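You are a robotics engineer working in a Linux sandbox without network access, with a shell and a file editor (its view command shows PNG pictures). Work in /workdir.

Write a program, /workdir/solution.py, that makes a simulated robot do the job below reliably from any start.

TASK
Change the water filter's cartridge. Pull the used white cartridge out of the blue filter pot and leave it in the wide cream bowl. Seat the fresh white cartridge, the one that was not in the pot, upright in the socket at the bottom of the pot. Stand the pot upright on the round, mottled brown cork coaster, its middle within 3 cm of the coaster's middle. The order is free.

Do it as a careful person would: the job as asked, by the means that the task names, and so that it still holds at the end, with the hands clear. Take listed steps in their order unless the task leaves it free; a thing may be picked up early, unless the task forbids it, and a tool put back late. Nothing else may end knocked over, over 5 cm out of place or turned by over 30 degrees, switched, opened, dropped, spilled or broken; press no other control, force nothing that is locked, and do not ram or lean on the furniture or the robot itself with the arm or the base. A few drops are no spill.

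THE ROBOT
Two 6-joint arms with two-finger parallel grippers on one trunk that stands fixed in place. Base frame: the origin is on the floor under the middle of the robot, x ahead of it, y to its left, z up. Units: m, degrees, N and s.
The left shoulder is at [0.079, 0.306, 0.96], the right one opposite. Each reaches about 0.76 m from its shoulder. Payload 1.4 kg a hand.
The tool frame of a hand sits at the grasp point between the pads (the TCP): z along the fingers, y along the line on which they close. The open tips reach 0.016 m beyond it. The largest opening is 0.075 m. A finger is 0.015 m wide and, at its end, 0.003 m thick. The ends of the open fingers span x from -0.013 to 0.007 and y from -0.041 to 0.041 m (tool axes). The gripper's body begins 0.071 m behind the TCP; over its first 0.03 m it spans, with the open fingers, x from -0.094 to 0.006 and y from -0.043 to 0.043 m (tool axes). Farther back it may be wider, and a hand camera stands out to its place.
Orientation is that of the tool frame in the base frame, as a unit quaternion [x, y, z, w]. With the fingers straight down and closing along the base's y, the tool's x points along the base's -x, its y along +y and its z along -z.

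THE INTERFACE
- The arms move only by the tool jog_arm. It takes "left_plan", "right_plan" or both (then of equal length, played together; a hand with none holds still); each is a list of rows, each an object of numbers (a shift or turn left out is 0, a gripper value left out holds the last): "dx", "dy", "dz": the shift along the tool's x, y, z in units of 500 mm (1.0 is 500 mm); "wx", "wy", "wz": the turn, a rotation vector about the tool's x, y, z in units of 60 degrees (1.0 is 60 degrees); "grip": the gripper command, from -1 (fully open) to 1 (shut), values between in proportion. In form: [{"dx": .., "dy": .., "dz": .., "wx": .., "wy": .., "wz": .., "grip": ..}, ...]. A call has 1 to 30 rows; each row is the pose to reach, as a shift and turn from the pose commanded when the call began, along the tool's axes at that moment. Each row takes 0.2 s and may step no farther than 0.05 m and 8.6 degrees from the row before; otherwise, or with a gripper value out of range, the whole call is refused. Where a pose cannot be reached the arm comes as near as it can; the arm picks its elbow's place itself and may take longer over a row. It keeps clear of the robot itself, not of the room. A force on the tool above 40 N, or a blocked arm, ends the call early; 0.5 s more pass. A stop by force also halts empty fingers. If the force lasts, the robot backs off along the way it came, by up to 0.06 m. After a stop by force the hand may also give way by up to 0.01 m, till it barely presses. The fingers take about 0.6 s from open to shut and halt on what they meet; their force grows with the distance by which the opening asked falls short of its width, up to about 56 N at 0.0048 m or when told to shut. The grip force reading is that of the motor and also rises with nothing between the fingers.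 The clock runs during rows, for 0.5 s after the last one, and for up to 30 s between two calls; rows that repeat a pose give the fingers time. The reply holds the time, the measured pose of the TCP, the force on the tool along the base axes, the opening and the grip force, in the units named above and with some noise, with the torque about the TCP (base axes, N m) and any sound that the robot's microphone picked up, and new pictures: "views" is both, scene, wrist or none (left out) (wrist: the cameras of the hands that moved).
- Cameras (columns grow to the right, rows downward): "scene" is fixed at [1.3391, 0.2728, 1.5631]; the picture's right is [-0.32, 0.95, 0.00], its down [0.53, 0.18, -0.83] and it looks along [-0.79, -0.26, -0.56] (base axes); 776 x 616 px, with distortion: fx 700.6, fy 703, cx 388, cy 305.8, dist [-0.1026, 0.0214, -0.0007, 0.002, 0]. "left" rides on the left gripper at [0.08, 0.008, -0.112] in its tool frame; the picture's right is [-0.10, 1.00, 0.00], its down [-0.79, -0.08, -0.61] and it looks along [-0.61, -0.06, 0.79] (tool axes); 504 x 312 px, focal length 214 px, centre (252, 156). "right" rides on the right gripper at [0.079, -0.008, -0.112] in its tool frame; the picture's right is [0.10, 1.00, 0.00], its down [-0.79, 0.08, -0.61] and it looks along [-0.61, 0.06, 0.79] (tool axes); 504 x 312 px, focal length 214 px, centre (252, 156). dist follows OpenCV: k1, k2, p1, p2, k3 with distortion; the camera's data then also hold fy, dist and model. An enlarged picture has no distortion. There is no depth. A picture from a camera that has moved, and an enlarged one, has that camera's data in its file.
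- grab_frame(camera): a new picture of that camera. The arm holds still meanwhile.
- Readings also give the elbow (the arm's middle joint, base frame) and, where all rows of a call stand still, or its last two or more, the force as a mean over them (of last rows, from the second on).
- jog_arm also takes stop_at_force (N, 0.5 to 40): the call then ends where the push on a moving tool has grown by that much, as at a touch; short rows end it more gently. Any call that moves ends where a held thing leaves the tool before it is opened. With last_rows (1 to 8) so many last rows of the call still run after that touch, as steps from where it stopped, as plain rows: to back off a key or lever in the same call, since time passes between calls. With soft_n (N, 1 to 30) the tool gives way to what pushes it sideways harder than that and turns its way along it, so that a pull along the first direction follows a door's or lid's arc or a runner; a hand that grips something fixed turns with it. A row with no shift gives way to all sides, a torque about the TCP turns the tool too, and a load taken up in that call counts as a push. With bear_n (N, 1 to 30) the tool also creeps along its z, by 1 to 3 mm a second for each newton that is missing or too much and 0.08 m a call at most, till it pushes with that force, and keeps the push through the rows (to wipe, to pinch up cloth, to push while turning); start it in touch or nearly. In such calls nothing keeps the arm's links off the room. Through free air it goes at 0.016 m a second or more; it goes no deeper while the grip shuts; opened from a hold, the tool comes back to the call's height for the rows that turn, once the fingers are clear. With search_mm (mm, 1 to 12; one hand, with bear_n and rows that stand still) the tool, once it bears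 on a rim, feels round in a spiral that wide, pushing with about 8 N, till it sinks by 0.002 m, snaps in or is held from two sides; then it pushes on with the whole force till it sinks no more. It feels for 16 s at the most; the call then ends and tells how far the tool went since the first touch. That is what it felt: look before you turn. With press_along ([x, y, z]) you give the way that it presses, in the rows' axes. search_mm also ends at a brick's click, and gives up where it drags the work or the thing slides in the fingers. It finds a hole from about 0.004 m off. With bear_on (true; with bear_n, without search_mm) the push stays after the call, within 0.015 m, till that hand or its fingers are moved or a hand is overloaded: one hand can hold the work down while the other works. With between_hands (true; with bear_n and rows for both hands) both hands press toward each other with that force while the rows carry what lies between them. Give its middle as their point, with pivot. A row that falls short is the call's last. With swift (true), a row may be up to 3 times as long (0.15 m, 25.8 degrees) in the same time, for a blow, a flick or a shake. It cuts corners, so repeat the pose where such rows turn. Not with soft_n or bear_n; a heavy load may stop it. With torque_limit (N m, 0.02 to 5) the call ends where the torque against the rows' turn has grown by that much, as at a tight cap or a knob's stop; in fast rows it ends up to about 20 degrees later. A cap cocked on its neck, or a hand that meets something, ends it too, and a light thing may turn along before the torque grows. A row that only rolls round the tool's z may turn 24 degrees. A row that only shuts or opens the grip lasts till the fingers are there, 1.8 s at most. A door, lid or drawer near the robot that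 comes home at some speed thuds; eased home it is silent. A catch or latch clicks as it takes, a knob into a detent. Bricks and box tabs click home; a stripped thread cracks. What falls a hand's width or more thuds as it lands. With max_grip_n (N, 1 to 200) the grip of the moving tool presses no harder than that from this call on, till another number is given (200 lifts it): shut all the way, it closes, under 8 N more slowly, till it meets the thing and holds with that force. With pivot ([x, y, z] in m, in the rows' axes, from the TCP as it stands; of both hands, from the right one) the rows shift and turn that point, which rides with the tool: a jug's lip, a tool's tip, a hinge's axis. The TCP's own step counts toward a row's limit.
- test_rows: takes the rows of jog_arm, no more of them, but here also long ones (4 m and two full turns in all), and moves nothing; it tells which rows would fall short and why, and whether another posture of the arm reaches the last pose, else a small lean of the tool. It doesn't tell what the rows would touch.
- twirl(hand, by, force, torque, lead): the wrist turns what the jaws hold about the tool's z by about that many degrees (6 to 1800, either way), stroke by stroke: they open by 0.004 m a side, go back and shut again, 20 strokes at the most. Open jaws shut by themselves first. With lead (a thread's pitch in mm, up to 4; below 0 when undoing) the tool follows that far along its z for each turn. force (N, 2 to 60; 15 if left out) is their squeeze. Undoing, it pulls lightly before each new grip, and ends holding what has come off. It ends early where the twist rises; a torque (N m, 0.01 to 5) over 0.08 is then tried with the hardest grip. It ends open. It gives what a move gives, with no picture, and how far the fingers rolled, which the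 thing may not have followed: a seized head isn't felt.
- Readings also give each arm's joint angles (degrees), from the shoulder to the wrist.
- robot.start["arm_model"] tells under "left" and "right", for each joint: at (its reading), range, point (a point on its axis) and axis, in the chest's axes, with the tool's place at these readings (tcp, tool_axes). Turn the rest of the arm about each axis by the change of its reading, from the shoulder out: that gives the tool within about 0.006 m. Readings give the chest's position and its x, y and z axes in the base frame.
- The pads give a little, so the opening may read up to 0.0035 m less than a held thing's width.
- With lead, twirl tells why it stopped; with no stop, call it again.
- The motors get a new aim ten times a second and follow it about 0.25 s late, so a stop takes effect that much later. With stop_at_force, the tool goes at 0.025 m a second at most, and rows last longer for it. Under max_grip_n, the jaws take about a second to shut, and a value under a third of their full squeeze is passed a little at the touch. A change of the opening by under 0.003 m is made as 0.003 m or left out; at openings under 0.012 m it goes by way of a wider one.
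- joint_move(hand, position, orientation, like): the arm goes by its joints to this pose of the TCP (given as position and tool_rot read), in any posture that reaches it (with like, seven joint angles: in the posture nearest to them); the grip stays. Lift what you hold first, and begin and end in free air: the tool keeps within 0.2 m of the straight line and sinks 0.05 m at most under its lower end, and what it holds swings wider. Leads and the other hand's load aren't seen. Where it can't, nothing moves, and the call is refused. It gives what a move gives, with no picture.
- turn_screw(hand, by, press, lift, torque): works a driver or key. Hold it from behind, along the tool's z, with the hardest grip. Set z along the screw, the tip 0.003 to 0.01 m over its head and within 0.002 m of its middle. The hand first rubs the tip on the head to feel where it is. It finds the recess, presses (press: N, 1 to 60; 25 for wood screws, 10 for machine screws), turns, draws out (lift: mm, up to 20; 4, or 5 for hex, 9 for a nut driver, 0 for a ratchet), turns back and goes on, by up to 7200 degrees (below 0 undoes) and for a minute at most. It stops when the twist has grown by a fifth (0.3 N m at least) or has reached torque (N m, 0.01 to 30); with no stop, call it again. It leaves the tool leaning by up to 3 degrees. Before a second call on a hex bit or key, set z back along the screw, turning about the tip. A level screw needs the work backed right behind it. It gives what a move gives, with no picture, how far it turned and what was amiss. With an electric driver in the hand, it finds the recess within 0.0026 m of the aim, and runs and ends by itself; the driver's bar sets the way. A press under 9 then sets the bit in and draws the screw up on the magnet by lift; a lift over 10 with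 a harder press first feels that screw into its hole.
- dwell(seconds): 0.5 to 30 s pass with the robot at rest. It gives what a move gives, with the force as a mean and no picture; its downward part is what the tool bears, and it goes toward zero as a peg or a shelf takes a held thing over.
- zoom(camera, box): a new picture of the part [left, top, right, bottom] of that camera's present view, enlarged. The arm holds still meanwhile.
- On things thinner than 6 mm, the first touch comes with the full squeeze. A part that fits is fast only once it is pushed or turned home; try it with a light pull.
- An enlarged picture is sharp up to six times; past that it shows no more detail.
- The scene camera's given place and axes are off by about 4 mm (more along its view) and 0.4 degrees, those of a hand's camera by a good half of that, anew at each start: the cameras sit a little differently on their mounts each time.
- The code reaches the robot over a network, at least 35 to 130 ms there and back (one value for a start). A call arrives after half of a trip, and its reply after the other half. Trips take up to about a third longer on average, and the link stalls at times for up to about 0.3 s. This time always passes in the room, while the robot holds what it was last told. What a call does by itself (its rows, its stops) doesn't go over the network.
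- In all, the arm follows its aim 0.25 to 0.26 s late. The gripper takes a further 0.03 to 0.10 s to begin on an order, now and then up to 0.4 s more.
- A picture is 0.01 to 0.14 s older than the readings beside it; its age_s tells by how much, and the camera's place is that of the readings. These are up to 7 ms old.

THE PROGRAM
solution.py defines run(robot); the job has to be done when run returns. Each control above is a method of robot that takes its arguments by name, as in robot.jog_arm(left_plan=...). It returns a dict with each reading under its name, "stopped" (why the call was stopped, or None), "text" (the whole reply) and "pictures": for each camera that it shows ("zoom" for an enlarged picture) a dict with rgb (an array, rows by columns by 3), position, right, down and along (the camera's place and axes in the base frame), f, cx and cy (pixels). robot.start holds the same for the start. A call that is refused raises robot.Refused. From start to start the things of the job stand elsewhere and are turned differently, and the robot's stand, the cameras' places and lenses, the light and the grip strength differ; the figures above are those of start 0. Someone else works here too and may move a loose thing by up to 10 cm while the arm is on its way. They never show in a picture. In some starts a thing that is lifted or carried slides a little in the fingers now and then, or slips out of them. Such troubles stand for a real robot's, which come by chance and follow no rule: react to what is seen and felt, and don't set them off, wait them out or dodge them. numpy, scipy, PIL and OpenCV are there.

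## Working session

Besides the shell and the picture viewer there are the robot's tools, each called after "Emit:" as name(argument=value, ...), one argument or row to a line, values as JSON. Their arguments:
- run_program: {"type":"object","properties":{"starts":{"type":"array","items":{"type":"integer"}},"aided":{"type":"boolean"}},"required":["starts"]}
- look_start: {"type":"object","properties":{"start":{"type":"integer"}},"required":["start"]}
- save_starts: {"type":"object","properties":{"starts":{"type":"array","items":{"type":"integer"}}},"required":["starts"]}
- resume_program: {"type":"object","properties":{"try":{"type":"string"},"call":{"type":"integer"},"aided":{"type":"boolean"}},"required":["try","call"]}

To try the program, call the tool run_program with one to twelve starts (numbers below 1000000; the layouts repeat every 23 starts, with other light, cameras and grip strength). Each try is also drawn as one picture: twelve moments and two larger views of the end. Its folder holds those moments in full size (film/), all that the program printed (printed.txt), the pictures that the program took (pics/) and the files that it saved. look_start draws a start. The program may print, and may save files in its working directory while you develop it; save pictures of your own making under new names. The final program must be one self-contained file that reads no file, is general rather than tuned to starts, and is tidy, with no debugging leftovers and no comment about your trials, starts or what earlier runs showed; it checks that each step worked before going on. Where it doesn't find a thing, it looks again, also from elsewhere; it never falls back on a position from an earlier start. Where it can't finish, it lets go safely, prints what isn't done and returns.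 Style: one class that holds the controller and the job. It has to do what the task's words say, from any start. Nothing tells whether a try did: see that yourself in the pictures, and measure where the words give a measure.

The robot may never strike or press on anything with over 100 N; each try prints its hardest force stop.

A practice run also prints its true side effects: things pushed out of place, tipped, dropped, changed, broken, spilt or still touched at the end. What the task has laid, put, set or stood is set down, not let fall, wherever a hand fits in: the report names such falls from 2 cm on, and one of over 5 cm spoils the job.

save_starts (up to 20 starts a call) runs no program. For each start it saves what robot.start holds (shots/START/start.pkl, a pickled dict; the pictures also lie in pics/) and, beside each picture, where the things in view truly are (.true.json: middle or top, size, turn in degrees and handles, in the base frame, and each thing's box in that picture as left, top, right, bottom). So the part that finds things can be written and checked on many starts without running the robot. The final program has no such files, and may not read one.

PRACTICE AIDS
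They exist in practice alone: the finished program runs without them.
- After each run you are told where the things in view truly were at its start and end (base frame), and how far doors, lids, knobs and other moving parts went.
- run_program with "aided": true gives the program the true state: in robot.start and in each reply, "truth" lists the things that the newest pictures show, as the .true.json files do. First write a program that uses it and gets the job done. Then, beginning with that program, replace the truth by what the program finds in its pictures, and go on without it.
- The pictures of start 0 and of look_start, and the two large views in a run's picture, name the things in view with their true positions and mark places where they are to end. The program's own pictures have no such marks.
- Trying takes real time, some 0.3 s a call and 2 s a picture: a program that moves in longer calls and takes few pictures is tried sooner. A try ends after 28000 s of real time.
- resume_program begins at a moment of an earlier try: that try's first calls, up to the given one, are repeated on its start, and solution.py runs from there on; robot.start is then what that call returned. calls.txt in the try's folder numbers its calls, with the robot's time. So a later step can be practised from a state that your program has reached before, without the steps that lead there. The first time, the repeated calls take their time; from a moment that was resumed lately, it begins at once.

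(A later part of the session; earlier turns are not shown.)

```bash
cd /workdir; cat src/a_head.py src/b_vision.py
```

```text
"""Change the water filter's cartridge and stand the pot on the cork coaster.

All things are solids of revolution. They are found by fitting their outlines to the pictures:
roughly with the scene camera, then with the camera of the hand that is about to touch them.
Lengths are in metres; angles are in degrees unless they are joint angles (radians).
"""
import itertools
from collections import Counter
from functools import partial
from types import SimpleNamespace as Record

import cv2
import numpy as np
from scipy.spatial.transform import Rotation

UP = np.array([0.0, 0.0, 1.0])
HANDS = ("left", "right")
COUNTER_Z = 0.914
WORK_AREA = ((0.2, 1.1), (-0.8, 0.7))      # the ranges of x and y in which things are sought

# A shape has an outer and an inner profile (heights, radii) and the edges that it shows.
# A ring is (radius, height, arc seen from above, arc seen from below, cue), a side is
# (radius, height, radius, height, cue); the cue tells how the picture changes across that edge, going outward.
POT = Record(
    radius=0.070, height=0.124,
    outer=([0.0, 0.012, 0.020, 0.124], [0.058, 0.0658, 0.0655, 0.0696]),
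    inner=([0.018, 0.019, 0.124], [0.0, 0.061, 0.0657]),
    rings=[(0.0693, 0.1235, "far", "near", "less blue"), (0.0657, 0.124, "all", "none", "lighter"),
           (0.0658, 0.0115, "near", "near", "less blue")],
    sides=[(0.0659, 0.030, 0.0695, 0.120, "less blue")])
CARTRIDGE = Record(
    radius=0.026, height=0.088,
    outer=([0.0, 0.060, 0.0601, 0.072, 0.077, 0.088], [0.020, 0.026, 0.006, 0.006, 0.009, 0.008]),
    inner=None,
    rings=[(0.0243, 0.060, "all", "none", "lighter"), (0.026, 0.060, "none", "near", "any"),
           (0.020, 0.0, "near", "all", "any"), (0.008, 0.088, "far", "near", "any")],
    sides=[(0.020, 0.0, 0.026, 0.060, "any"), (0.009, 0.077, 0.008, 0.088, "any")])
BOWL = Record(
    radius=0.158, height=0.067,
    outer=([0.0, 0.015, 0.035, 0.055, 0.067], [0.075, 0.110, 0.140, 0.154, 0.156]),
    inner=([0.006, 0.0061, 0.018, 0.035, 0.050, 0.067], [0.0, 0.075, 0.105, 0.130, 0.143, 0.151]),
    rings=[(0.157, 0.0665, "far", "near", "any"), (0.158, 0.063, "near", "none", "less warm")], sides=[])
COASTER = Record(
    radius=0.048, height=0.006, outer=([0.0, 0.006], [0.048, 0.048]), inner=None,
    rings=[(0.048, 0.006, "far", "none", "less warm"), (0.048, 0.0, "near", "none", "less warm")], sides=[])

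SOCKET_FLOOR, SOCKET_TOP = 0.020, 0.036    # above the pot's foot
SHOULDER, KNOB = 0.060, 0.082              # above a cartridge's foot: the top of its body, and its knob
LYING = 84.3                               # the lean of a cartridge that lies on its tapered side
FULL_OPENING, GRIP_OPENING = 0.075, 0.040
HOLDS = [(KNOB, GRIP_OPENING), (0.038, FULL_OPENING)]    # the heights at which a cartridge is taken, with the openings
NARROW_HOLDS = [(0.077, 0.030), (0.045, 0.064)]          # the same for one that has toppled in the pot
STANDOFF = 0.04                            # how far back along the fingers a hand stops before it closes in
CARRY, OVER_POT = 0.028, 0.145             # how high a foot is carried, and lifted to pass the pot's rim
AWKWARD, UNFIT = 10.0, 100.0               # the costs of a plan that is a last resort, and of one that cannot be
SHAPES = {"pot": POT, "bowl": BOWL, "coaster": COASTER, "used": CARTRIDGE, "fresh": CARTRIDGE}
TITLES = {"pot": "the pot", "bowl": "the bowl", "coaster": "the coaster",
          "used": "the used cartridge", "fresh": "the fresh cartridge"}


# ---------------------------------------------------------------- geometry

def unit(v):
    v = np.asarray(v, float)
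    return v / np.maximum(np.linalg.norm(v, axis=-1, keepdims=True), 1e-12)


def turn(rotvec):
    return Rotation.from_rotvec(rotvec).as_matrix()


def rotvec(matrix):
    return Rotation.from_matrix(matrix).as_rotvec()


def nearest_rotation(matrix):
    u, _, vt = np.linalg.svd(matrix)
    return u @ vt


def angle_between(a, b):
    return float(np.degrees(np.arccos(np.clip(unit(a) @ unit(b), -1, 1))))


def turn_onto(a, b):
    """The smallest rotation that takes direction a to direction b."""
    return turn(unit(np.cross(a, b)) * np.radians(angle_between(a, b)))


def heading(azimuth):
    angle = np.radians(azimuth)
    return np.stack([np.cos(angle), np.sin(angle), 0 * angle], -1)


def flat_distance(a, b):
    return float(np.linalg.norm((np.asarray(a) - b)[:2]))


def body(shape, foot, axis=UP):
    """A shape placed with the middle of its foot at a point and its axis along a direction."""
    return Record(shape=shape, foot=np.array(foot, float), axis=unit(axis))


def cylindrical(thing, points):
    """Distance from a thing's axis and height above its foot."""
    d = points - thing.foot
    height = d @ thing.axis
    return np.sqrt(np.maximum((d * d).sum(-1) - height ** 2, 0)), height


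def inside(thing, points, shrink=0.0):
    radius, height = cylindrical(thing, points)
    shape = thing.shape
    solid = (height > shrink) & (height < shape.height - shrink)
    solid &= radius < np.interp(height, *shape.outer) - shrink
    if shape.inner:
        solid &= radius > np.interp(height, *shape.inner) - (height < shape.inner[0][0])
    return solid


# ---------------------------------------------------------------- pictures

def make_view(picture):
    axes = nearest_rotation(np.array([picture["right"], picture["down"], picture["along"]], float))
    rgb = np.asarray(picture["rgb"], np.float32)
    return Record(rgb=rgb, eye=np.array(picture["position"], float), axes=axes,
                  focal=np.array([picture["f"], picture.get("fy", picture["f"])]),
                  centre=np.array([picture["cx"], picture["cy"]]) - 0.5,
                  dist=picture.get("dist"), size=np.array(rgb.shape[1::-1]), slopes={},
                  mask=np.zeros(rgb.shape[:2], np.float32))


def project(view, points):
    """Pixels of points; those behind or far beside the camera land outside the picture."""
    d = (np.asarray(points) - view.eye) @ view.axes.T
    x, y = (d[..., k] / np.maximum(d[..., 2], 1e-4) for k in (0, 1))
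    if view.dist is not None:
        k1, k2, p1, p2, k3 = view.dist
        rr = np.minimum(x * x + y * y, 1.2)
        gain = 1 + rr * (k1 + rr * (k2 + rr * k3))
        x, y = (x * gain + 2 * p1 * x * y + p2 * (rr + 2 * x * x),
                y * gain + 2 * p2 * x * y + p1 * (rr + 2 * y * y))
    return np.stack([x, y], -1) * view.focal + view.centre


def pixels_per_metre(view, point):
    return view.focal[0] / max((point - view.eye) @ view.axes[2], 0.02)


def in_picture(view, pixels, margin=2):
    return ((pixels > margin) & (pixels < view.size - 1 - margin)).all(-1)


def sample(image, pixels):
    """Bilinear samples of an image, zero outside it."""
    flat = np.clip(pixels, -9, 9999).reshape(-1, 2).astype(np.float32)
    grid = np.pad(flat, ((0, 512 - len(flat) % 512), (0, 0))).reshape(-1, 512, 2)
    values = cv2.remap(image, grid, None, cv2.INTER_LINEAR)
    return values.reshape(-1, *image.shape[2:])[:len(flat)].reshape(pixels.shape[:-1] + image.shape[2:])


def tones(view, blur):
    """Lightness, blueness and greenness on log scales, so that a colour cast only shifts them."""
    r, g, b = np.moveaxis(np.log(cv2.GaussianBlur(view.rgb, (0, 0), blur) + 14), -1, 0)
    return np.dstack([(r + g + b) / 3, b - r, g - (r + b) / 2])


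def edge_strength(view, blur, pixels, normals, cues):
    """How plainly (0 to 1) the expected edge shows at pixels[i, ...] across normals[i]."""
    if blur not in view.slopes:
        image = tones(view, blur)
        gain = 2.5 * np.hypot(blur, 1.0) / 8
        view.slopes[blur] = [cv2.Sobel(image, -1, dx, 1 - dx, scale=gain) for dx in (1, 0)]
    gx, gy = (sample(g, pixels) for g in view.slopes[blur])
    nx, ny = (normals[:, k].reshape((-1,) + (1,) * (gx.ndim - 1)) for k in (0, 1))
    across, along = gx * nx + gy * ny, gy * nx - gx * ny
    strength = np.zeros(pixels.shape[:-1], np.float32)
    for cue in set(cues):
        pick = cues == cue
        if cue == "any":
            step, skew = (np.linalg.norm(g[pick], axis=-1) for g in (across, along))
        else:
            channel, sign = {"lighter": (0, 1), "darker": (0, -1), "less blue": (1, -1), "less warm": (1, 1)}[cue]
            step, skew = np.maximum(sign * across[pick][..., channel], 0), along[pick][..., channel]
        strength[pick] = step / (step + 0.12) * step ** 2 / (step ** 2 + 2 * skew ** 2 + 1e-6)
    return strength


def outline(view, thing, others=(), count=48, whole=False):
    """Points on a thing's edges, their outward normals in the picture and their cues.

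    Those that cannot be seen are left out; with whole, only those that the thing itself hides.
    """
    axis, shape = thing.axis, thing.shape
    distance, eye_height = cylindrical(thing, view.eye)
    front = unit(view.eye - thing.foot - eye_height * axis)
    side = np.cross(axis, front)
    points, tangents, inward, cues = [], [], [], []
    for radius, height, from_above, from_below, cue in shape.rings:
        n = max(16, int(count * np.sqrt(radius / shape.radius)))
        angles = (np.arange(n) + 0.5) * 2 * np.pi / n
        nearness = np.cos(angles) - radius / max(distance, radius)
        arc = from_above if eye_height > height + 0.06 * distance else from_below
        angles = angles[(arc == "all") | (arc == np.where(nearness > 0, "near", "far"))]
        out = np.outer(np.cos(angles), front) + np.outer(np.sin(angles), side)
        points.append(thing.foot + height * axis + radius * out)
        tangents.append(np.cross(axis, out))
        inward.append(-out)
        cues += [cue] * len(angles)
    for r0, h0, r1, h1, cue in shape.sides:
        cosine = (r0 + (r1 - r0) / (h1 - h0) * (eye_height - h0)) / max(distance, 1e-6)
        if abs(cosine) > 0.9:
            continue
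        share = np.linspace(0.1, 0.9, max(3, int(count / 4 * (h1 - h0) / shape.height)))
        for sign in (-1, 1):
            out = cosine * front + sign * np.sqrt(1 - cosine ** 2) * side
            run = (h1 - h0) * axis + (r1 - r0) * out
            points.append(thing.foot + h0 * axis + r0 * out + np.outer(share, run))
            tangents.append(np.tile(unit(run), (len(share), 1)))
            inward.append(np.tile(-out, (len(share), 1)))
            cues += [cue] * len(share)
    points, tangents, inward = (np.vstack(a) for a in (points, tangents, inward))
    pixels = project(view, points)
    normals = unit(project(view, points + 1e-4 * tangents) - pixels)[:, ::-1] * [1, -1]
    normals *= -np.sign(((project(view, points + 1e-4 * inward) - pixels) * normals).sum(-1))[:, None]
    seen = in_sight(view.eye, points, [thing]) if whole else visible(view, points, [thing, *others])
    return points[seen], normals[seen], np.array(cues)[seen]


def in_sight(eye, points, things):
    """Which points the things do not hide from an eye."""
    reach = np.minimum(np.linalg.norm(eye - points, axis=-1), 0.3)
    rays = points[:, None] + (unit(eye - points) * reach[:, None])[:, None] * np.linspace(0.01, 1, 120)[:, None]
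    seen = np.ones(len(points), bool)
    for thing in things:
        seen &= ~inside(thing, rays, 0.0007).any(1)
    return seen


def visible(view, points, things):
    """Which points lie in the picture and are hidden neither by the things nor by the view's mask."""
    pixels = project(view, points)
    return in_picture(view, pixels) & (sample(view.mask, pixels) < 0.5) & in_sight(view.eye, points, things)


def middle(thing):
    return thing.foot + thing.axis * thing.shape.height / 2


def shares(view, thing, points):
    """The share that each point has in the length of a thing's outline in the picture."""
    pixels, near = project(view, points), 0.2 * thing.shape.radius * pixels_per_metre(view, middle(thing))
    weights = 1 / (np.linalg.norm(pixels[:, None] - pixels, axis=-1) < near).sum(1)
    return weights / weights.sum()


def slide_to_edges(view, thing, others, span):
    """Shift a thing across and along the line of sight, up to span, to where its outline fits best."""
    scale = pixels_per_metre(view, middle(thing))
    step = max(1.5, span * scale / 16)
    ticks = np.arange(-16, 17) * step
    ticks = ticks[np.abs(ticks) <= span * scale + 1]
    shifts = np.stack(np.meshgrid(ticks, ticks), -1).reshape(-1, 2)
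    sight = middle(thing) - view.eye
    best = (-1.0, thing)
    for depth in (0.0, -0.4 * span, 0.4 * span):
        trial = body(thing.shape, thing.foot + depth * unit(sight), thing.axis)
        points, normals, cues = outline(view, trial, others)
        if len(points) < 8:
            continue
        pixels = project(view, points)[:, None] + shifts
        scores = shares(view, trial, points) @ edge_strength(view, round(0.7 * step, 0), pixels, normals, cues)
        scores *= 1 - 0.1 * (shifts ** 2).sum(1) / (span * scale) ** 2
        k = np.argmax(scores)
        if scores[k] > best[0]:
            best = (scores[k], body(thing.shape, trial.foot + shifts[k] / scale @ view.axes[:2], thing.axis))
    return best[1]


def fit(view, guess, others, span, shift_spread, lean_spread, start=None):
    """Fit a thing's pose to the edges of a picture, near a guess that is trusted as the spreads say.

    The result also tells the share of its outline that the picture bears out (support)
    and the number of outline points in view (count).
    """
    thing = start or (slide_to_edges(view, guess, others, span) if span else guess)
    scale = pixels_per_metre(view, middle(thing))
    prior = 1 / np.r_[shift_spread, [np.radians(lean_spread)] * 3] ** 2
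    fine = max(0.35, 0.0002 * scale)
    support, count = 0.0, 0
    for width in (0.006, 0.004, 0.003, 0.002, 0.0015, 0.0015):
        width = max(2.5, width * scale * max(1.0, thing.shape.radius / 0.06))
        points, normals, cues = outline(view, thing, others, 96)
        count = len(points)
        if count < 12:
            support = 0.0
            break
        pixels = project(view, points)
        offsets = np.linspace(-width, width, 41)
        strength = edge_strength(view, max(0.7, round(width / 6)),
                                 pixels[:, None] + offsets[:, None] * normals[:, None], normals, cues)
        peak = np.argmax(strength * (1 - 0.3 * (offsets / width) ** 2), axis=1)
        top = strength[np.arange(count), peak]
        crest = np.maximum(strength - 0.85 * top[:, None], 0) * (np.abs(np.arange(41) - peak[:, None]) < 9) + 1e-9
        found = (crest * offsets).sum(1) / crest.sum(1)
        weight = np.clip((top - 0.08) / 0.3, 0, 1)
        shifting = np.stack([((project(view, points + 1e-4 * e) - pixels) * normals).sum(1) / 1e-4
                             for e in np.eye(3)], 1)
        slope = np.hstack([shifting, np.cross(points - middle(thing), shifting)])
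        so_far = np.r_[middle(thing) - middle(guess), np.cross(guess.axis, thing.axis)]
        change = np.zeros(6)
        for tolerance in (width, width / 2, width / 4, width / 4):
            w = weight / (1 + ((found - slope @ change) / tolerance) ** 2) ** 2 / (4 * fine) ** 2
            change = np.linalg.solve(slope.T @ (slope * w[:, None]) + np.diag(prior),
                                     slope.T @ (w * found) - prior * so_far)
        axis = turn(change[3:]) @ thing.axis
        thing = body(thing.shape, middle(thing) + change[:3] - axis * thing.shape.height / 2, axis)
        support = float(shares(view, thing, points) @ ((top > 0.15) & (np.abs(found - slope @ change) < width / 2.5)))
    return Record(**vars(body(thing.shape, thing.foot, thing.axis)), support=support, count=count)


def fit_hard(view, guess, others, span, shift_spread, lean_spread):
    """Fit a thing, and while its outline is not well borne out, start anew from poses round the best one so far."""
    best = fit(view, guess, others, span, shift_spread, lean_spread)
    for step in (0.16, 0.08):
        centre, axis = middle(best), best.axis
        starts = [(centre + sign * 0.1 * step * unit(centre - view.eye), axis) for sign in (-1, 1)]
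        starts += [(centre, turn(sign * step * pivot) @ axis) for sign in (-1, 1) for pivot in view.axes[:2]]
        for centre, axis in starts if best.support < 0.9 and best.count > 20 else ():
            start = body(guess.shape, centre - axis * guess.shape.height / 2, axis)
            best = max(best, fit(view, guess, others, 0.0, shift_spread, lean_spread, start), key=lambda s: s.support)
    return best
```

```bash
cd /workdir; cat src/c_arm.py src/d_search.py
```

```text
# ---------------------------------------------------------------- arms

def make_arm(model, chest, camera, tool_position, tool_axes):
    """Link lengths, joint limits and the camera's housing of one arm.

    Its joint angles are: azimuth, rise of the upper arm, bend of the elbow, bend of the wrist,
    sideways swing of the hand and roll.
    """
    base, shoulder, _, elbow, wrist, swing, roll = np.array(model["point"]) + chest
    axes = nearest_rotation(np.array(model["tool_axes"]).T)
    tcp = np.array(model["tcp"]) + chest
    hinge = roll + axes[:, 2] * ((swing - roll) @ axes[:, 2])
    corners = np.array(list(itertools.product((-0.011, 0.011), (-0.011, 0.011), (-0.024, -0.002))))
    arm = Record(base=np.r_[base[:2], shoulder[2]], offset=flat_distance(shoulder, base),
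                 upper=np.linalg.norm(elbow - shoulder), fore=np.linalg.norm(wrist - elbow),
                 link=np.linalg.norm(hinge - wrist), hinge=axes.T @ (hinge - tcp),
                 camera=(camera.eye + corners @ camera.axes - tool_position) @ tool_axes)
    joints, _ = solve_joints(arm, tcp, axes)
    travel = np.radians(np.delete(np.array(model["range"]) - np.array(model["at"])[:, None], 2, axis=0))
    out = heading(np.degrees(joints[0]))
    senses = np.sign([model["axis"][0][2], -1, 1, 1, np.dot(model["axis"][5], out), model["axis"][6] @ axes[:, 2]])
    arm.limits = np.sort(joints[:, None] + senses[:, None] * travel, axis=1)
    return arm


def solve_joints(arm, position, axes):
    """Joint angles for tool poses, and how much farther the arm could stretch."""
    hinge = position + axes @ arm.hinge - arm.base
    azimuth = np.arctan2(hinge[..., 1], hinge[..., 0])
    out = heading(np.degrees(azimuth))
    x, z = axes[..., 0], axes[..., 2]
    pitch = np.arctan2(z[..., 2], (z * out).sum(-1))
    swing = np.arcsin(np.clip((z * np.cross(UP, out)).sum(-1), -1, 1))
    far = (hinge * out).sum(-1) - arm.offset - arm.link * np.cos(pitch)
    high = hinge[..., 2] - arm.link * np.sin(pitch)
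    stretch = np.hypot(far, high)
    bend = np.arccos(np.clip((stretch ** 2 - arm.upper ** 2 - arm.fore ** 2) / (2 * arm.upper * arm.fore), -1, 0.995))
    rise = np.arctan2(high, far) + np.arctan2(arm.fore * np.sin(bend), arm.upper + arm.fore * np.cos(bend))
    level_x = np.sin(pitch)[..., None] * out - np.cos(pitch)[..., None] * UP
    roll = np.arctan2((x * np.cross(z, level_x)).sum(-1), (x * level_x).sum(-1))
    return np.stack([azimuth, rise, bend, rise - bend - pitch, swing, roll], -1), arm.upper + arm.fore - stretch


def solve_pose(arm, joints):
    """The tool's position and axes for joint angles, and the shoulder, elbow, wrist and hinge."""
    azimuth, rise, bend, wrist, swing, roll = (joints[..., k, None] for k in range(6))
    out = heading(np.degrees(azimuth[..., 0]))
    pitch = rise - bend - wrist
    points = [arm.base + arm.offset * out]
    for length, angle in ((arm.upper, rise), (arm.fore, rise - bend), (arm.link, pitch)):
        points.append(points[-1] + length * (np.cos(angle) * out + np.sin(angle) * UP))
    z = np.cos(swing) * (np.cos(pitch) * out + np.sin(pitch) * UP) + np.sin(swing) * np.cross(UP, out)
    level_x = np.sin(pitch) * out - np.cos(pitch) * UP
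    x = np.cos(roll) * level_x + np.sin(roll) * np.cross(z, level_x)
    axes = np.stack([x, np.cross(z, x), z], -1)
    return points[-1] - axes @ arm.hinge, axes, np.stack(points, -2)


def within_reach(arm, position, axes):
    """The nearest tool poses that the arm can take."""
    return solve_pose(arm, np.clip(solve_joints(arm, position, axes)[0], *(arm.limits + [0.01, -0.01]).T))[:2]


def azimuth_of(arm, point):
    d = np.asarray(point) - arm.base
    return np.degrees(np.arctan2(d[..., 1], d[..., 0]))


def tool_axes(azimuth, tilt, roll=0.0):
    """Tool axes with the fingers tilted from straight down toward an azimuth, then rolled."""
    angles = np.stack(np.broadcast_arrays(azimuth, 180.0 - np.asarray(tilt), roll), -1)
    return Rotation.from_euler("ZYZ", angles, degrees=True).as_matrix()


def stance(azimuth, lean=0.0, spin=0.0):
    """A thing's forward, left and up axes: facing an azimuth, its foot swung forward by lean, then spun."""
    angles = np.stack(np.broadcast_arrays(azimuth, -np.asarray(lean), spin), -1)
    return Rotation.from_euler("ZYZ", angles, degrees=True).as_matrix()


def upright(thing):
    return thing.axis[2] > 0.9


def plumb(thing):
    return thing.axis[2] > 0.998


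def foot_azimuth(thing):
    """The direction in which the foot of a leaning or lying thing points."""
    return np.degrees(np.arctan2(-thing.axis[1], -thing.axis[0]))


def lying(centre, azimuth, level=COUNTER_Z):
    """A cartridge that lies on a level surface with its middle over a point."""
    axis = stance(azimuth, LYING)[:, 2]
    foot = centre[:2] - axis[:2] * CARTRIDGE.height / 2
    return body(CARTRIDGE, [*foot, level + CARTRIDGE.outer[1][0]], axis)


def leaning(centre, azimuth, lean):
    """A cartridge with its middle at a point."""
    axis = stance(azimuth, lean)[:, 2]
    return body(CARTRIDGE, centre - axis * CARTRIDGE.height / 2, axis)


def rested(seen, like):
    """A measured thing, put right so that it stands, leans or lies as another does, on the same surface."""
    if upright(like):
        return body(like.shape, [*seen.foot[:2], like.foot[2]], UP if plumb(like) else like.axis)
    return lying(middle(seen), foot_azimuth(seen), like.foot[2] - CARTRIDGE.outer[1][0])


def levelled(thing, eye, like):
    """A thing moved along the line of sight from an eye, till its middle is as high as that of another."""
    sight = middle(thing) - eye
    return body(thing.shape, thing.foot + sight * (middle(like) - middle(thing))[2] / sight[2], thing.axis)


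def moved(thing, position, axes):
    """A thing given in a tool's frame, in the base frame."""
    return body(thing.shape, position + axes @ thing.foot, axes @ thing.axis)


def in_tool_frame(thing, position, axes):
    return body(thing.shape, (thing.foot - position) @ axes, thing.axis @ axes)


def as_gripped(thing, position, axes):
    """A thing in the tool's frame once the pads have shut; they square up a cartridge that is a little askew."""
    load = in_tool_frame(thing, position, axes)
    if thing.shape is CARTRIDGE and abs(load.axis[1]) < 0.35:
        height, axis = -load.foot @ load.axis, unit(load.axis * [1, 0, 1])
        load = body(CARTRIDGE, (load.foot + height * load.axis) * [1, 0, 1] - height * axis, axis)
    return load


def opening_for(load):
    """How wide the fingers open to let go of a load."""
    return FULL_OPENING if -load.foot @ load.axis < SHOULDER else GRIP_OPENING


def tool_for(load, foot, frame):
    """Tool poses that put a load's foot at a point, in a stance; the pads close along its left axis."""
    left = unit([0, 1, 0] - load.axis[1] * load.axis)
    axes = frame @ np.array([np.cross(left, load.axis), left, load.axis])
    return foot - axes @ load.foot, axes


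def backed(pose, distance):
    """Tool poses drawn back along the fingers."""
    return pose[0] - distance * pose[1][..., 2], pose[1]


def raised(pose, distance):
    """A tool pose moved upward in the plane of the pads."""
    return pose[0] + distance * np.sign(pose[1][2, 0]) * pose[1][:, 0], pose[1]


def grid(*values):
    """All combinations of the values, as one flat array for each argument."""
    return [a.ravel() for a in np.meshgrid(*values, indexing="ij")]


def tightness(room, ample):
    """A cost that grows from zero as room falls short of ample, and is UNFIT when there is none."""
    return np.clip(1 - room / ample, 0, 1) ** 2 + UNFIT * (room <= 0)


def straight(start, end):
    """Tool poses, close together, along a straight line."""
    shift, twist = end[0] - start[0], rotvec(end[1] @ start[1].T)
    count = int(max(np.linalg.norm(shift) / 0.008, np.linalg.norm(twist) / 0.03)) + 2
    share = np.linspace(0, 1, count)[:, None]
    return start[0] + share * shift, turn(share * twist) @ start[1]


def joined(paths):
    return tuple(np.concatenate(part) for part in zip(*paths))


def paced(arm, path, step):
    """Poses along a path, one for each row: at most step apart, closer at both ends and where the elbow turns fast."""
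    positions, axes = path
    twists = rotvec(axes[1:] @ np.swapaxes(axes[:-1], 1, 2))
    rows = np.max([np.linalg.norm(np.diff(positions, axis=0), axis=1) / step,
                   np.linalg.norm(twists, axis=1) / min(0.11, 4 * step),
                   np.abs(np.diff(solve_joints(arm, *path)[0][:, 2])) / (8 * step)], axis=0)
    done = np.r_[0, np.cumsum(rows + 1e-9)]
    count = int(np.ceil(done[-1])) + 2 * (done[-1] > 2)
    speed = np.minimum(1, np.minimum(np.arange(1, count + 1), np.arange(count, 0, -1)) / 3)
    index = np.interp(np.cumsum(speed) / speed.sum() * done[-1], done, np.arange(len(done)))
    k = np.minimum(index.astype(int), len(twists) - 1)
    share = (index - k)[:, None]
    return positions[k] + share * (positions[k + 1] - positions[k]), turn(share * twists[k]) @ axes[k]


def hand_balls(arm, opening):
    """Balls (x, y, z, radius in the tool frame) that cover the hand; the first four are the fingers' ends."""
    half = opening / 2
    balls = [(x, sign * (half + y), z, radius) for x, y, z, radius in
             ((-0.002, 0.002, 0.008, 0.008), (-0.006, 0.005, -0.010, 0.011), (-0.009, 0.009, -0.030, 0.014),
              (-0.010, 0.014, -0.055, 0.016), (-0.040, 0.012, -0.055, 0.016)) for sign in (-1, 1)]
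    balls += [(x, y, -0.087, 0.019) for x in (-0.013, -0.045, -0.078) for y in (-0.028, 0.0, 0.028)]
    balls += [(arm.hinge[0], 0.0, z, 0.033) for z in (-0.12, -0.15)]
    housing = arm.camera.mean(0)
    balls += [(*(housing + share * (np.array([-0.02, 0.0, -0.135]) - housing)), 0.007) for share in (0.25, 0.5, 0.75)]
    return np.array(balls + [(*corner, 0.001) for corner in arm.camera])


def fingers(arm, opening):
    """Centres and radii of the hand's balls that its own camera can see."""
    balls = hand_balls(arm, opening)[:19]
    return balls[:, :3], balls[:, 3]


def arm_balls(arm, position, axes, opening):
    """Centres and radii of balls that cover the hand and the links at tool poses."""
    balls = hand_balls(arm, opening)
    chain = solve_pose(arm, solve_joints(arm, position, axes)[0])[2]
    links = [chain[..., k, :] * (1 - share) + chain[..., k + 1, :] * share + (k == 1) * 0.015 * UP
             for k, n in enumerate((6, 7, 2)) for share in np.arange(1, n + 1) / n]
    centres = np.concatenate([position[..., None, :] + balls[:, :3] @ np.swapaxes(axes, -1, -2),
                              np.stack(links, -2)], -2)
    return centres, np.r_[balls[:, 3], np.full(len(links), 0.038)]


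def gap(thing, points, hollow=False):
    """Distance of points from a thing, below zero inside it. A pot counts as filled unless hollow."""
    radius, height = cylindrical(thing, points)
    shape = thing.shape
    if shape is BOWL:
        depth = height - np.interp(radius, shape.inner[1][1:], shape.inner[0][1:])
        near_rim = np.hypot(radius - 0.154, height - 0.063) - 0.005
        return np.where(radius < 0.154, np.minimum(0.8 * depth, near_rim),
                        np.where(height < 0.063, radius - shape.radius, near_rim))
    beside, above = radius - shape.radius, np.abs(height - shape.height / 2) - shape.height / 2
    if hollow and shape is POT:
        beside = np.maximum(beside, np.interp(height, *shape.inner) - radius)
    return np.where(np.maximum(beside, above) > 0, np.hypot(np.maximum(beside, 0), np.maximum(above, 0)),
                    np.maximum(beside, above))


def surface_points(thing):
    """Points round a thing at each height of its profile."""
    first = unit(np.cross(thing.axis, [0.3, 0.9, 0.1]))
    angles = np.linspace(0, 2 * np.pi, 12, endpoint=False)
    ring = np.outer(np.cos(angles), first) + np.outer(np.sin(angles), np.cross(thing.axis, first))
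    return np.vstack([thing.foot + height * thing.axis + radius * ring for height, radius in zip(*thing.shape.outer)])


def mask_balls(view, centres, radii):
    """Mark the parts of a view that balls hide."""
    for centre, radius in zip(centres, radii):
        if (centre - view.eye) @ view.axes[2] > 0.05:
            pixel = tuple(int(c) for c in np.clip(project(view, centre), -9999, 9999))
            cv2.circle(view.mask, pixel, int(radius * pixels_per_metre(view, centre)) + 1, 1.0, -1)


def masked(view, things, window=None):
    """A view in which the pot and cartridges among things, and all outside a window of points, count as hidden."""
    def cover(points):
        corners = np.clip(project(view, points), -9999, 9999).astype(np.int32)
        return cv2.fillConvexPoly(np.zeros_like(view.mask), cv2.convexHull(corners), 1.0)

    parts = [view.mask] if window is None else [view.mask, 1 - cover(window)]
    for thing in things:
        if thing.shape in (POT, CARTRIDGE):
            points = surface_points(thing)
            parts.append(cover(points + 0.007 * unit(points - middle(thing))))
    return Record(**{**vars(view), "mask": np.max(parts, axis=0)})


# ---------------------------------------------------------------- searching a whole picture

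def circle(radius, height, count=12):
    return radius * heading(np.arange(count) * 360 / count) + height * UP


def against_counter(view, things):
    """A view's tones less those of the counter, which are taken from round things that stand on it."""
    image = tones(view, 1.0)
    points = np.vstack([thing.foot * [1, 1, 0] + circle(thing.shape.radius + 0.04, COUNTER_Z, 60) for thing in things])
    points = points[visible(view, points, things)]
    return image - np.median(sample(image, project(view, points)) if len(points) else image.reshape(-1, 3), axis=0)


def white_knob(image, view, shape, feet, axis):
    """Whether something white shows where the knob of a cartridge at each foot would be."""
    pixels = project(view, feet + KNOB * axis + circle(0.004, 0.0, 6)[:, None])
    light, blue, _ = np.moveaxis(sample(image, pixels), -1, 0)
    return ((sample(view.mask, pixels) < 0.5) & (light > -0.6) & (np.abs(blue) < 0.25)).all(0)


def colours_on_counter(image, view, shape, feet, axis):
    """How well (0 to 1) the colours at each foot suit a shape that rests on the counter."""
    def seen(offsets):
        pixels = project(view, feet + offsets[:, None])
        weight = in_picture(view, pixels) * (1 - sample(view.mask, pixels))
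        return sample(image, pixels), weight / (weight.sum(0) + 0.5)

    def mean(offsets):
        values, weight = seen(offsets)
        return (values * weight[..., None]).sum(0).T

    if shape is BOWL:
        values, weight = seen(np.vstack([circle(0.12, 0.04, 16), circle(0.06, 0.02, 8)]))
        cream = (np.abs(values[..., 0]) < 0.6) & (values[..., 1] < 0.02) & (values[..., 1] > -0.45)
        return np.clip((weight * cream).sum(0) / 0.8, 0, 1)
    values, weight = seen(circle(shape.radius + 0.016 + 0.03 * (axis[2] < 0.9), 0.0, 16) * [1, 1, 0])
    bare = (weight * (np.abs(values[..., 1]) < 0.13) * (np.abs(values[..., 0]) < 0.55)).sum(0)
    on_counter = np.clip(bare / 0.6, 0, 1)
    if shape is COASTER:
        _, blue, _ = mean(np.vstack([circle(0.042, 0.006, 16), circle(0.025, 0.006, 8)]))
        return on_counter * np.clip(-blue / 0.3, 0, 1)
    light, blue, _ = mean(np.outer([0.02, 0.03, 0.04], axis))
    white = np.clip(2 - np.abs(blue) / 0.15, 0, 1) * np.clip((light + 0.9) / 0.4, 0, 1)
    if axis[2] < 0.9:
        return on_counter * white
    mesh, blue, _ = mean(circle(0.016, 0.06))
    return on_counter * white * np.clip(-mesh / 0.3, 0, 1) * np.clip(2 - np.abs(blue) / 0.2, 0, 1)


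def search(view, models, area, colours=None, before=None, alike=45.0):
    """The likeliest poses of a thing within an area (x range, y range) of a view, best first.

    The models give its possible poses with its middle over the origin. Edges count, and what the
    function colours makes of them; with an earlier view of the same camera, only edges that are new.
    Of poses at one place whose axes are alike, only the best is given.
    """
    ticks = np.arange(-12, 13) * 0.004
    offsets = np.stack(np.meshgrid(ticks, ticks, [0.0]), -1).reshape(-1, 3)
    found = []
    for model, x, y in itertools.product(models, *(np.arange(low + 0.05, high + 0.049, 0.1) for low, high in area)):
        thing = body(model.shape, model.foot + [x, y, 0.0], model.axis)
        if not in_picture(view, project(view, middle(thing)), -0.1 * pixels_per_metre(view, middle(thing))):
            continue
        points, normals, cues = outline(view, thing, count=32, whole=True)
        pixels = project(view, points[:, None] + offsets)
        blur = max(1.5, round(0.0018 * pixels_per_metre(view, middle(thing))))
        strength = edge_strength(view, blur, pixels, normals, cues)
        if before is not None:
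            strength = np.maximum(strength - edge_strength(before, blur, pixels, normals, cues), 0)
        weights = shares(view, thing, points)[:, None] * in_picture(view, pixels) * (1 - sample(view.mask, pixels))
        score = (strength * weights).sum(0) / (0.7 * weights.sum(0) + 0.3)
        if colours:
            score *= colours(view, thing.shape, thing.foot + offsets, thing.axis)
        found.append((score.max(), body(thing.shape, thing.foot + offsets[np.argmax(score)], thing.axis)))
    best = []
    for score, thing in sorted(found, key=lambda entry: -entry[0]):
        if score > 0.08 and len(best) < 14 and all(
                flat_distance(middle(thing), middle(other)) > 0.03 or angle_between(thing.axis, other.axis) > alike
                for other in best):
            best.append(thing)
    return best
```

```bash
cd /workdir; cat src/e_control.py
```

```text
class CartridgeChange:
    """The controller and the job. A step that goes wrong raises RuntimeError and is planned anew."""

    def __init__(self, robot):
        self.robot = robot
        self.reading = robot.start
        self.scene = make_view(robot.start["pictures"]["scene"])
        self.scene_shift = np.zeros(3)
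        self.arms, self.lenses = {}, {}
        for hand in HANDS:
            position, axes = self.read_pose(hand)
            lens = make_view(robot.start["pictures"][hand])
            self.arms[hand] = make_arm(robot.start["arm_model"][hand], np.array(robot.start["chest position"]),
                                       lens, position, axes)
            lens.eye, lens.axes = (lens.eye - position) @ axes, lens.axes @ axes
            mask_balls(lens, *fingers(self.arms[hand], GRIP_OPENING))
            self.lenses[hand] = lens
        self.aims = {hand: self.read_pose(hand) for hand in HANDS}
        # How far each hand truly hangs below its reading, and how it is turned about its outward and left axes.
        self.droop = {hand: Record(drop=0.005, twist=np.radians([0.0, 1.0, 0.0])) for hand in HANDS}
        self.things = {}      # where things were last seen or left
        self.astray = {}      # where things were before they went missing
        self.ground = []      # points of the counter that things have stood on
        self.held = None
        self.troubles = Counter()
        self.chance = np.random.default_rng(0)

    # ------------------------------------------------------------ what is known

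    def read_pose(self, hand):
        return (np.array(self.reading[hand + "_position"]),
                Rotation.from_quat(self.reading[hand + "_tool_rot"]).as_matrix())

    def with_droop(self, hand, position, axes, sign=1):
        """The true pose for a read one; with sign -1 the reverse."""
        droop = self.droop[hand]
        twist = stance(azimuth_of(self.arms[hand], position)) @ droop.twist
        return position - sign * droop.drop * UP, turn(sign * twist) @ axes

    def pose(self, hand):
        return self.with_droop(hand, *self.read_pose(hand))

    def width(self, hand):
        return self.reading[hand + "_width"]

    def load(self, hand):
        return self.held.load if self.held and self.held.hand == hand else None

    def carried(self):
        """The held thing in the base frame."""
        return moved(self.held.load, *self.pose(self.held.hand))

    def others(self, *names):
        """All things that lie about, but for the named ones."""
        names += (self.held.name,) if self.held else ()
        if "pot" in names:
            names += tuple(self.contents("pot"))
        return [thing for name, thing in self.things.items() if name not in names]

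    def in_view(self, *names):
        """The things that could hide the named ones."""
        things = {**self.things, **({self.held.name: self.carried()} if self.held else {})}
        return [thing for name, thing in things.items() if name not in names]

    def last_pose(self, name):
        return self.things.get(name) or self.astray.get(name)

    def holds(self, vessel, thing):
        """Whether a thing is a cartridge in the pot or in the bowl, whichever is named."""
        pose = self.last_pose(vessel)
        return (vessel in ("pot", "bowl") and pose is not None and thing.shape is CARTRIDGE
                and flat_distance(middle(thing), pose.foot) < 0.8 * pose.shape.radius)

    def contents(self, vessel):
        return [name for name, thing in self.things.items() if self.holds(vessel, thing)]

    def place(self, name, thing):
        """Note a thing's new pose; what is in it goes along."""
        for content in self.contents(name):
            before, inner = self.last_pose(name), self.things[content]
            tip = turn_onto(before.axis, thing.axis)
            self.things[content] = moved(inner, thing.foot - tip @ before.foot, tip)
        self.things[name] = body(thing.shape, thing.foot, thing.axis)
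        self.astray.pop(name, None)

    def lose(self, name):
        if name in self.things:
            self.astray[name] = self.things.pop(name)

    def on_coaster(self):
        return ("pot" in self.things and "coaster" in self.things
                and flat_distance(self.things["pot"].foot, self.things["coaster"].foot) < 0.018)

    def seated(self, name):
        if "pot" not in self.things or name not in self.contents("pot"):
            return False
        pot, thing = self.things["pot"], self.things[name]
        radius, height = cylindrical(pot, thing.foot)
        return radius < 0.01 and abs(height - SOCKET_FLOOR) < 0.008 and angle_between(thing.axis, pot.axis) < 9

    def toppled(self, name):
        return name in self.contents("pot") and not self.seated(name)

    def nearest_first(self, point):
        return sorted(HANDS, key=lambda hand: flat_distance(self.arms[hand].base, point))

    # ------------------------------------------------------------ what is possible

    def clearance(self, hand, pose, things, opening, load=None, hollow=False):
        """The least distance of an arm and its load from the counter and the things, for each pose."""
        points, radii = arm_balls(self.arms[hand], *pose, opening)
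        if load is not None:
            extra = pose[0][..., None, :] + surface_points(load) @ np.swapaxes(pose[1], -1, -2)
            points, radii = np.concatenate([points, extra], -2), np.r_[radii, np.zeros(extra.shape[-2])]
        room = (points[..., 2] - radii).min(-1) - COUNTER_Z
        for thing in things:
            room = np.minimum(room, (gap(thing, points, hollow) - radii).min(-1))
        return room

    def slack(self, hand, pose):
        """How much farther an arm could stretch than it has to for a pose."""
        return solve_joints(self.arms[hand], *self.with_droop(hand, *pose, -1))[1]

    def reach_cost(self, hand, pose):
        arm = self.arms[hand]
        joints, slack = solve_joints(arm, *self.with_droop(hand, *pose, -1))
        spare = np.minimum(joints - arm.limits[:, 0], arm.limits[:, 1] - joints).min(-1)
        return tightness(slack, 0.02) + tightness(spare, np.radians(7))

    def pose_cost(self, hand, poses, things, opening, load=None, hollow=False):
        """For each pose: zero if it is easy, more near the arm's limits or near things, UNFIT beyond."""
        cost = self.reach_cost(hand, poses)
        ok = cost < UNFIT
        if ok.any():
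            room = self.clearance(hand, (poses[0][ok], poses[1][ok]), things, opening, load, hollow)
            cost[ok] += tightness(room, 0.015)
        return cost

    def hiding_cost(self, hand, pose, name):
        """A cost for the share of a thing that others hide from a hand's camera at a pose."""
        eye, points = pose[0] + pose[1] @ self.lenses[hand].eye, surface_points(self.things[name])[::5]
        return 4 * np.mean(~in_sight(eye, points, self.others(name, "coaster")))

    def variety(self, count):
        """Small costs by chance, so that what went wrong is not tried in just the same way again."""
        return 0.15 * min(sum(self.troubles.values()), 5) * self.chance.random(count)

    # ------------------------------------------------------------ moving

    def send(self, hand, rows, aim):
        """Play rows that end at an aim; raises if they end early or the held thing is lost."""
        lead = self.aims[hand][0] - self.read_pose(hand)[0]
        self.reading = self.robot.jog_arm(**{hand + "_plan": rows})
        stopped, short = self.reading["stopped"], "out of reach" in self.reading["text"]
        position, axes = self.read_pose(hand)
        self.aims[hand] = (position, axes) if stopped else (position + lead, axes) if short else aim
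        if self.load(hand) and self.width(hand) < 0.4 * self.held.width:
            name, thing, self.held = self.held.name, self.carried(), None
            self.place(name, body(thing.shape, [*thing.foot[:2], COUNTER_Z]))
            if thing.shape is CARTRIDGE:
                self.lose(name)
            raise RuntimeError(f"{TITLES[name]} slipped out of the fingers")
        if stopped or short:
            raise RuntimeError(stopped or f"the {hand} hand cannot reach that far")

    def follow(self, hand, path, step, relax=False):
        """Play a path from the present pose on.

        The soft joints trail their aim. That lead is kept, or with relax given up along the way.
        A stretched arm sways, so it gets longer to settle.
        """
        arm = self.arms[hand]
        positions, axes = paced(arm, self.with_droop(hand, *path, -1), step)
        (position, frame), (aim, aim_axes) = self.read_pose(hand), self.aims[hand]
        relax = relax or np.linalg.norm(aim - position) > 0.06
        if relax and len(positions) < 4:
            positions, axes = (np.concatenate([part, [part[-1]] * 3]) for part in (positions, axes))
        share = np.linspace(1, 0 if relax else 1, len(positions) + 1)[1:, None]
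        positions, axes = within_reach(arm, positions + share * (aim - position),
                                       turn(share * rotvec(aim_axes @ frame.T)) @ axes)
        rest = 6 if solve_joints(arm, positions[-1], axes[-1])[1] < 0.012 else 1
        for first in range(0, len(positions), 30 - rest):
            part, (aim, aim_axes) = slice(first, first + 30 - rest), self.aims[hand]
            values = np.hstack([(positions[part] - aim) @ aim_axes / 0.5,
                                np.degrees(rotvec(aim_axes.T @ axes[part])) / 60])
            rows = [dict(zip(("dx", "dy", "dz", "wx", "wy", "wz"), row)) for row in values.tolist()]
            self.send(hand, rows + rows[-1:] * rest, (positions[part][-1], axes[part][-1]))

    def miss(self, hand, goal):
        """How far the grasp point, or the foot of a held cartridge, is from where a pose would have it."""
        (position, axes), load = self.pose(hand), self.load(hand)
        point = load.foot if load and load.shape is CARTRIDGE else np.zeros(3)
        return np.linalg.norm(position - goal[0] + (axes - goal[1]) @ point)

    def line(self, hand, goal, step=0.015, within=0.004, tries=4):
        """Go straight to a pose, and make up for what the soft joints leave short."""
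        for _ in range(tries):
            if self.miss(hand, goal) < within:
                break
            self.follow(hand, straight(self.pose(hand), goal), step)

    def shift(self, hand, offset, step=0.012):
        position, axes = self.pose(hand)
        self.follow(hand, straight((position, axes), (position + offset, axes)), step)

    def routes(self, hand, start, goal, level):
        """Ways between two poses: straight, round the side, low, over the top and, unless level, by the joints."""
        arm = self.arms[hand]
        side = np.cross(UP, unit((goal[0] - start[0]) * [1, 1, 0]))
        half = tuple(part[len(part) // 2] for part in straight(start, goal))
        low, high = sorted([start[0][2], goal[0][2]])
        vias = [[], *([(half[0] + offset * side, half[1])] for offset in (-0.12, -0.06, 0.06, 0.12))]
        vias += [[(np.r_[position[:2], height], axes) for position, axes in (start, goal)]
                 for height in (low, high, high + 0.04, high + 0.08, high + 0.14)]
        vias += [[(np.r_[half[0][:2], height], half[1])] for height in (low, high)]
        routes = [joined(map(straight, [start, *via], [*via, goal])) for via in vias]
        if not level:
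            ends = [solve_joints(arm, *self.with_droop(hand, *pose, -1))[0] for pose in (start, goal)]
            vias = [[[], [q + [0, 0.2, 0, 0, 0, 0]], [q + [0, 0.45, 0, 0, 0, 0]],
                     [q + [0, 0.3, 0, 0, 0, 0], np.r_[q[0], 1.85, 1.4, 1.1, 0, 0]]] for q in ends]
            for out, back in itertools.product(*vias):
                stops = [ends[0], *out, *back[::-1], ends[1]]
                joints = np.vstack([np.linspace(a, b, int(np.abs(b - a).max() / 0.02) + 2)
                                    for a, b in zip(stops, stops[1:])])
                routes.append(self.with_droop(hand, *solve_pose(arm, joints)[:2]))
        return routes

    def travel(self, hand, goal, step=0.03):
        """Go to a pose by the shortest way that keeps clear of things; loads are kept low and the pot level."""
        load = self.load(hand)
        level = load is not None and load.shape is POT
        things = self.others(*(["coaster"] if load is None or level else []))
        best = Record(cost=UNFIT / 10, route=None)
        for route in self.routes(hand, self.pose(hand), goal, level):
            reach = np.minimum(self.reach_cost(hand, route), 3)
            route = self.with_droop(hand, *within_reach(self.arms[hand], *self.with_droop(hand, *route, -1)))
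            room = self.clearance(hand, route, things, self.width(hand), load)
            covered = np.r_[0, np.cumsum(np.linalg.norm(np.diff(route[0], axis=0), axis=1))]
            wanted = np.minimum(room[0] + 0.15 * covered, room[-1] + 0.15 * (covered[-1] - covered))
            cost = (covered[-1] + 40 * np.max(np.minimum(wanted, 0.024 if load else 0.03) - room)
                    + 0.2 * (reach.max() - max(reach[0], reach[-1])) + (2 * route[0][:, 2].mean() if load else 0)
                    + UNFIT * (room.min() < min(0.002, room[0] - 0.002, room[-1] - 0.002)))
            if cost < best.cost:
                best = Record(cost=cost, route=route)
        if best.route is None:
            raise RuntimeError(f"there is no clear way for the {hand} hand")
        self.follow(hand, best.route, step, relax=load is None)
        self.line(hand, goal, within=0.008, tries=3)
        if self.miss(hand, goal) > 0.03:
            raise RuntimeError(f"the {hand} hand did not arrive")

    def set_opening(self, hand, opening):
        if abs(self.width(hand) - opening) > 0.004:
            self.send(hand, [{"grip": 1 - 2 * opening / FULL_OPENING}] * 3, self.aims[hand])

    def park(self, hand, elsewhere=False):
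        """Fold an arm outward, where it hides the least from the scene camera."""
        height = self.pose(hand)[0][2] - COUNTER_Z
        if height < 0.06:
            self.shift(hand, (0.07 - height) * UP, 0.03)
        arm = self.arms[hand]
        azimuths = np.sign(arm.base[1]) * np.array([25.0, 50.0, 75.0, 100.0, 120.0])
        poses = arm.base * [1, 1, 0] + 0.27 * heading(azimuths) + 1.13 * UP, tool_axes(azimuths, 40.0)
        marks = [surface_points(thing) for thing in self.things.values()]
        x, y = grid(np.arange(0.35, 0.9, 0.05), np.arange(-0.5, 0.4, 0.05))
        marks.append(np.stack([x, y, 0 * x + COUNTER_Z], -1))
        centres, radii = arm_balls(arm, *poses, self.width(hand))
        costs = np.abs(azimuths) / 2000 + self.pose_cost(hand, poses, self.others(), self.width(hand))
        for points in marks:
            beside = np.cross((centres - self.scene.eye)[:, :, None], unit(points - self.scene.eye))
            costs += (np.linalg.norm(beside, axis=-1) < radii[:, None] + 0.02).any(1).mean(-1)
        present = np.linalg.norm(poses[0] - self.pose(hand)[0], axis=1) < 0.03
        k = np.argmin(costs + (UNFIT if elsewhere else -0.05) * present)
        if not present[k]:
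            self.travel(hand, (poses[0][k], poses[1][k]))
```

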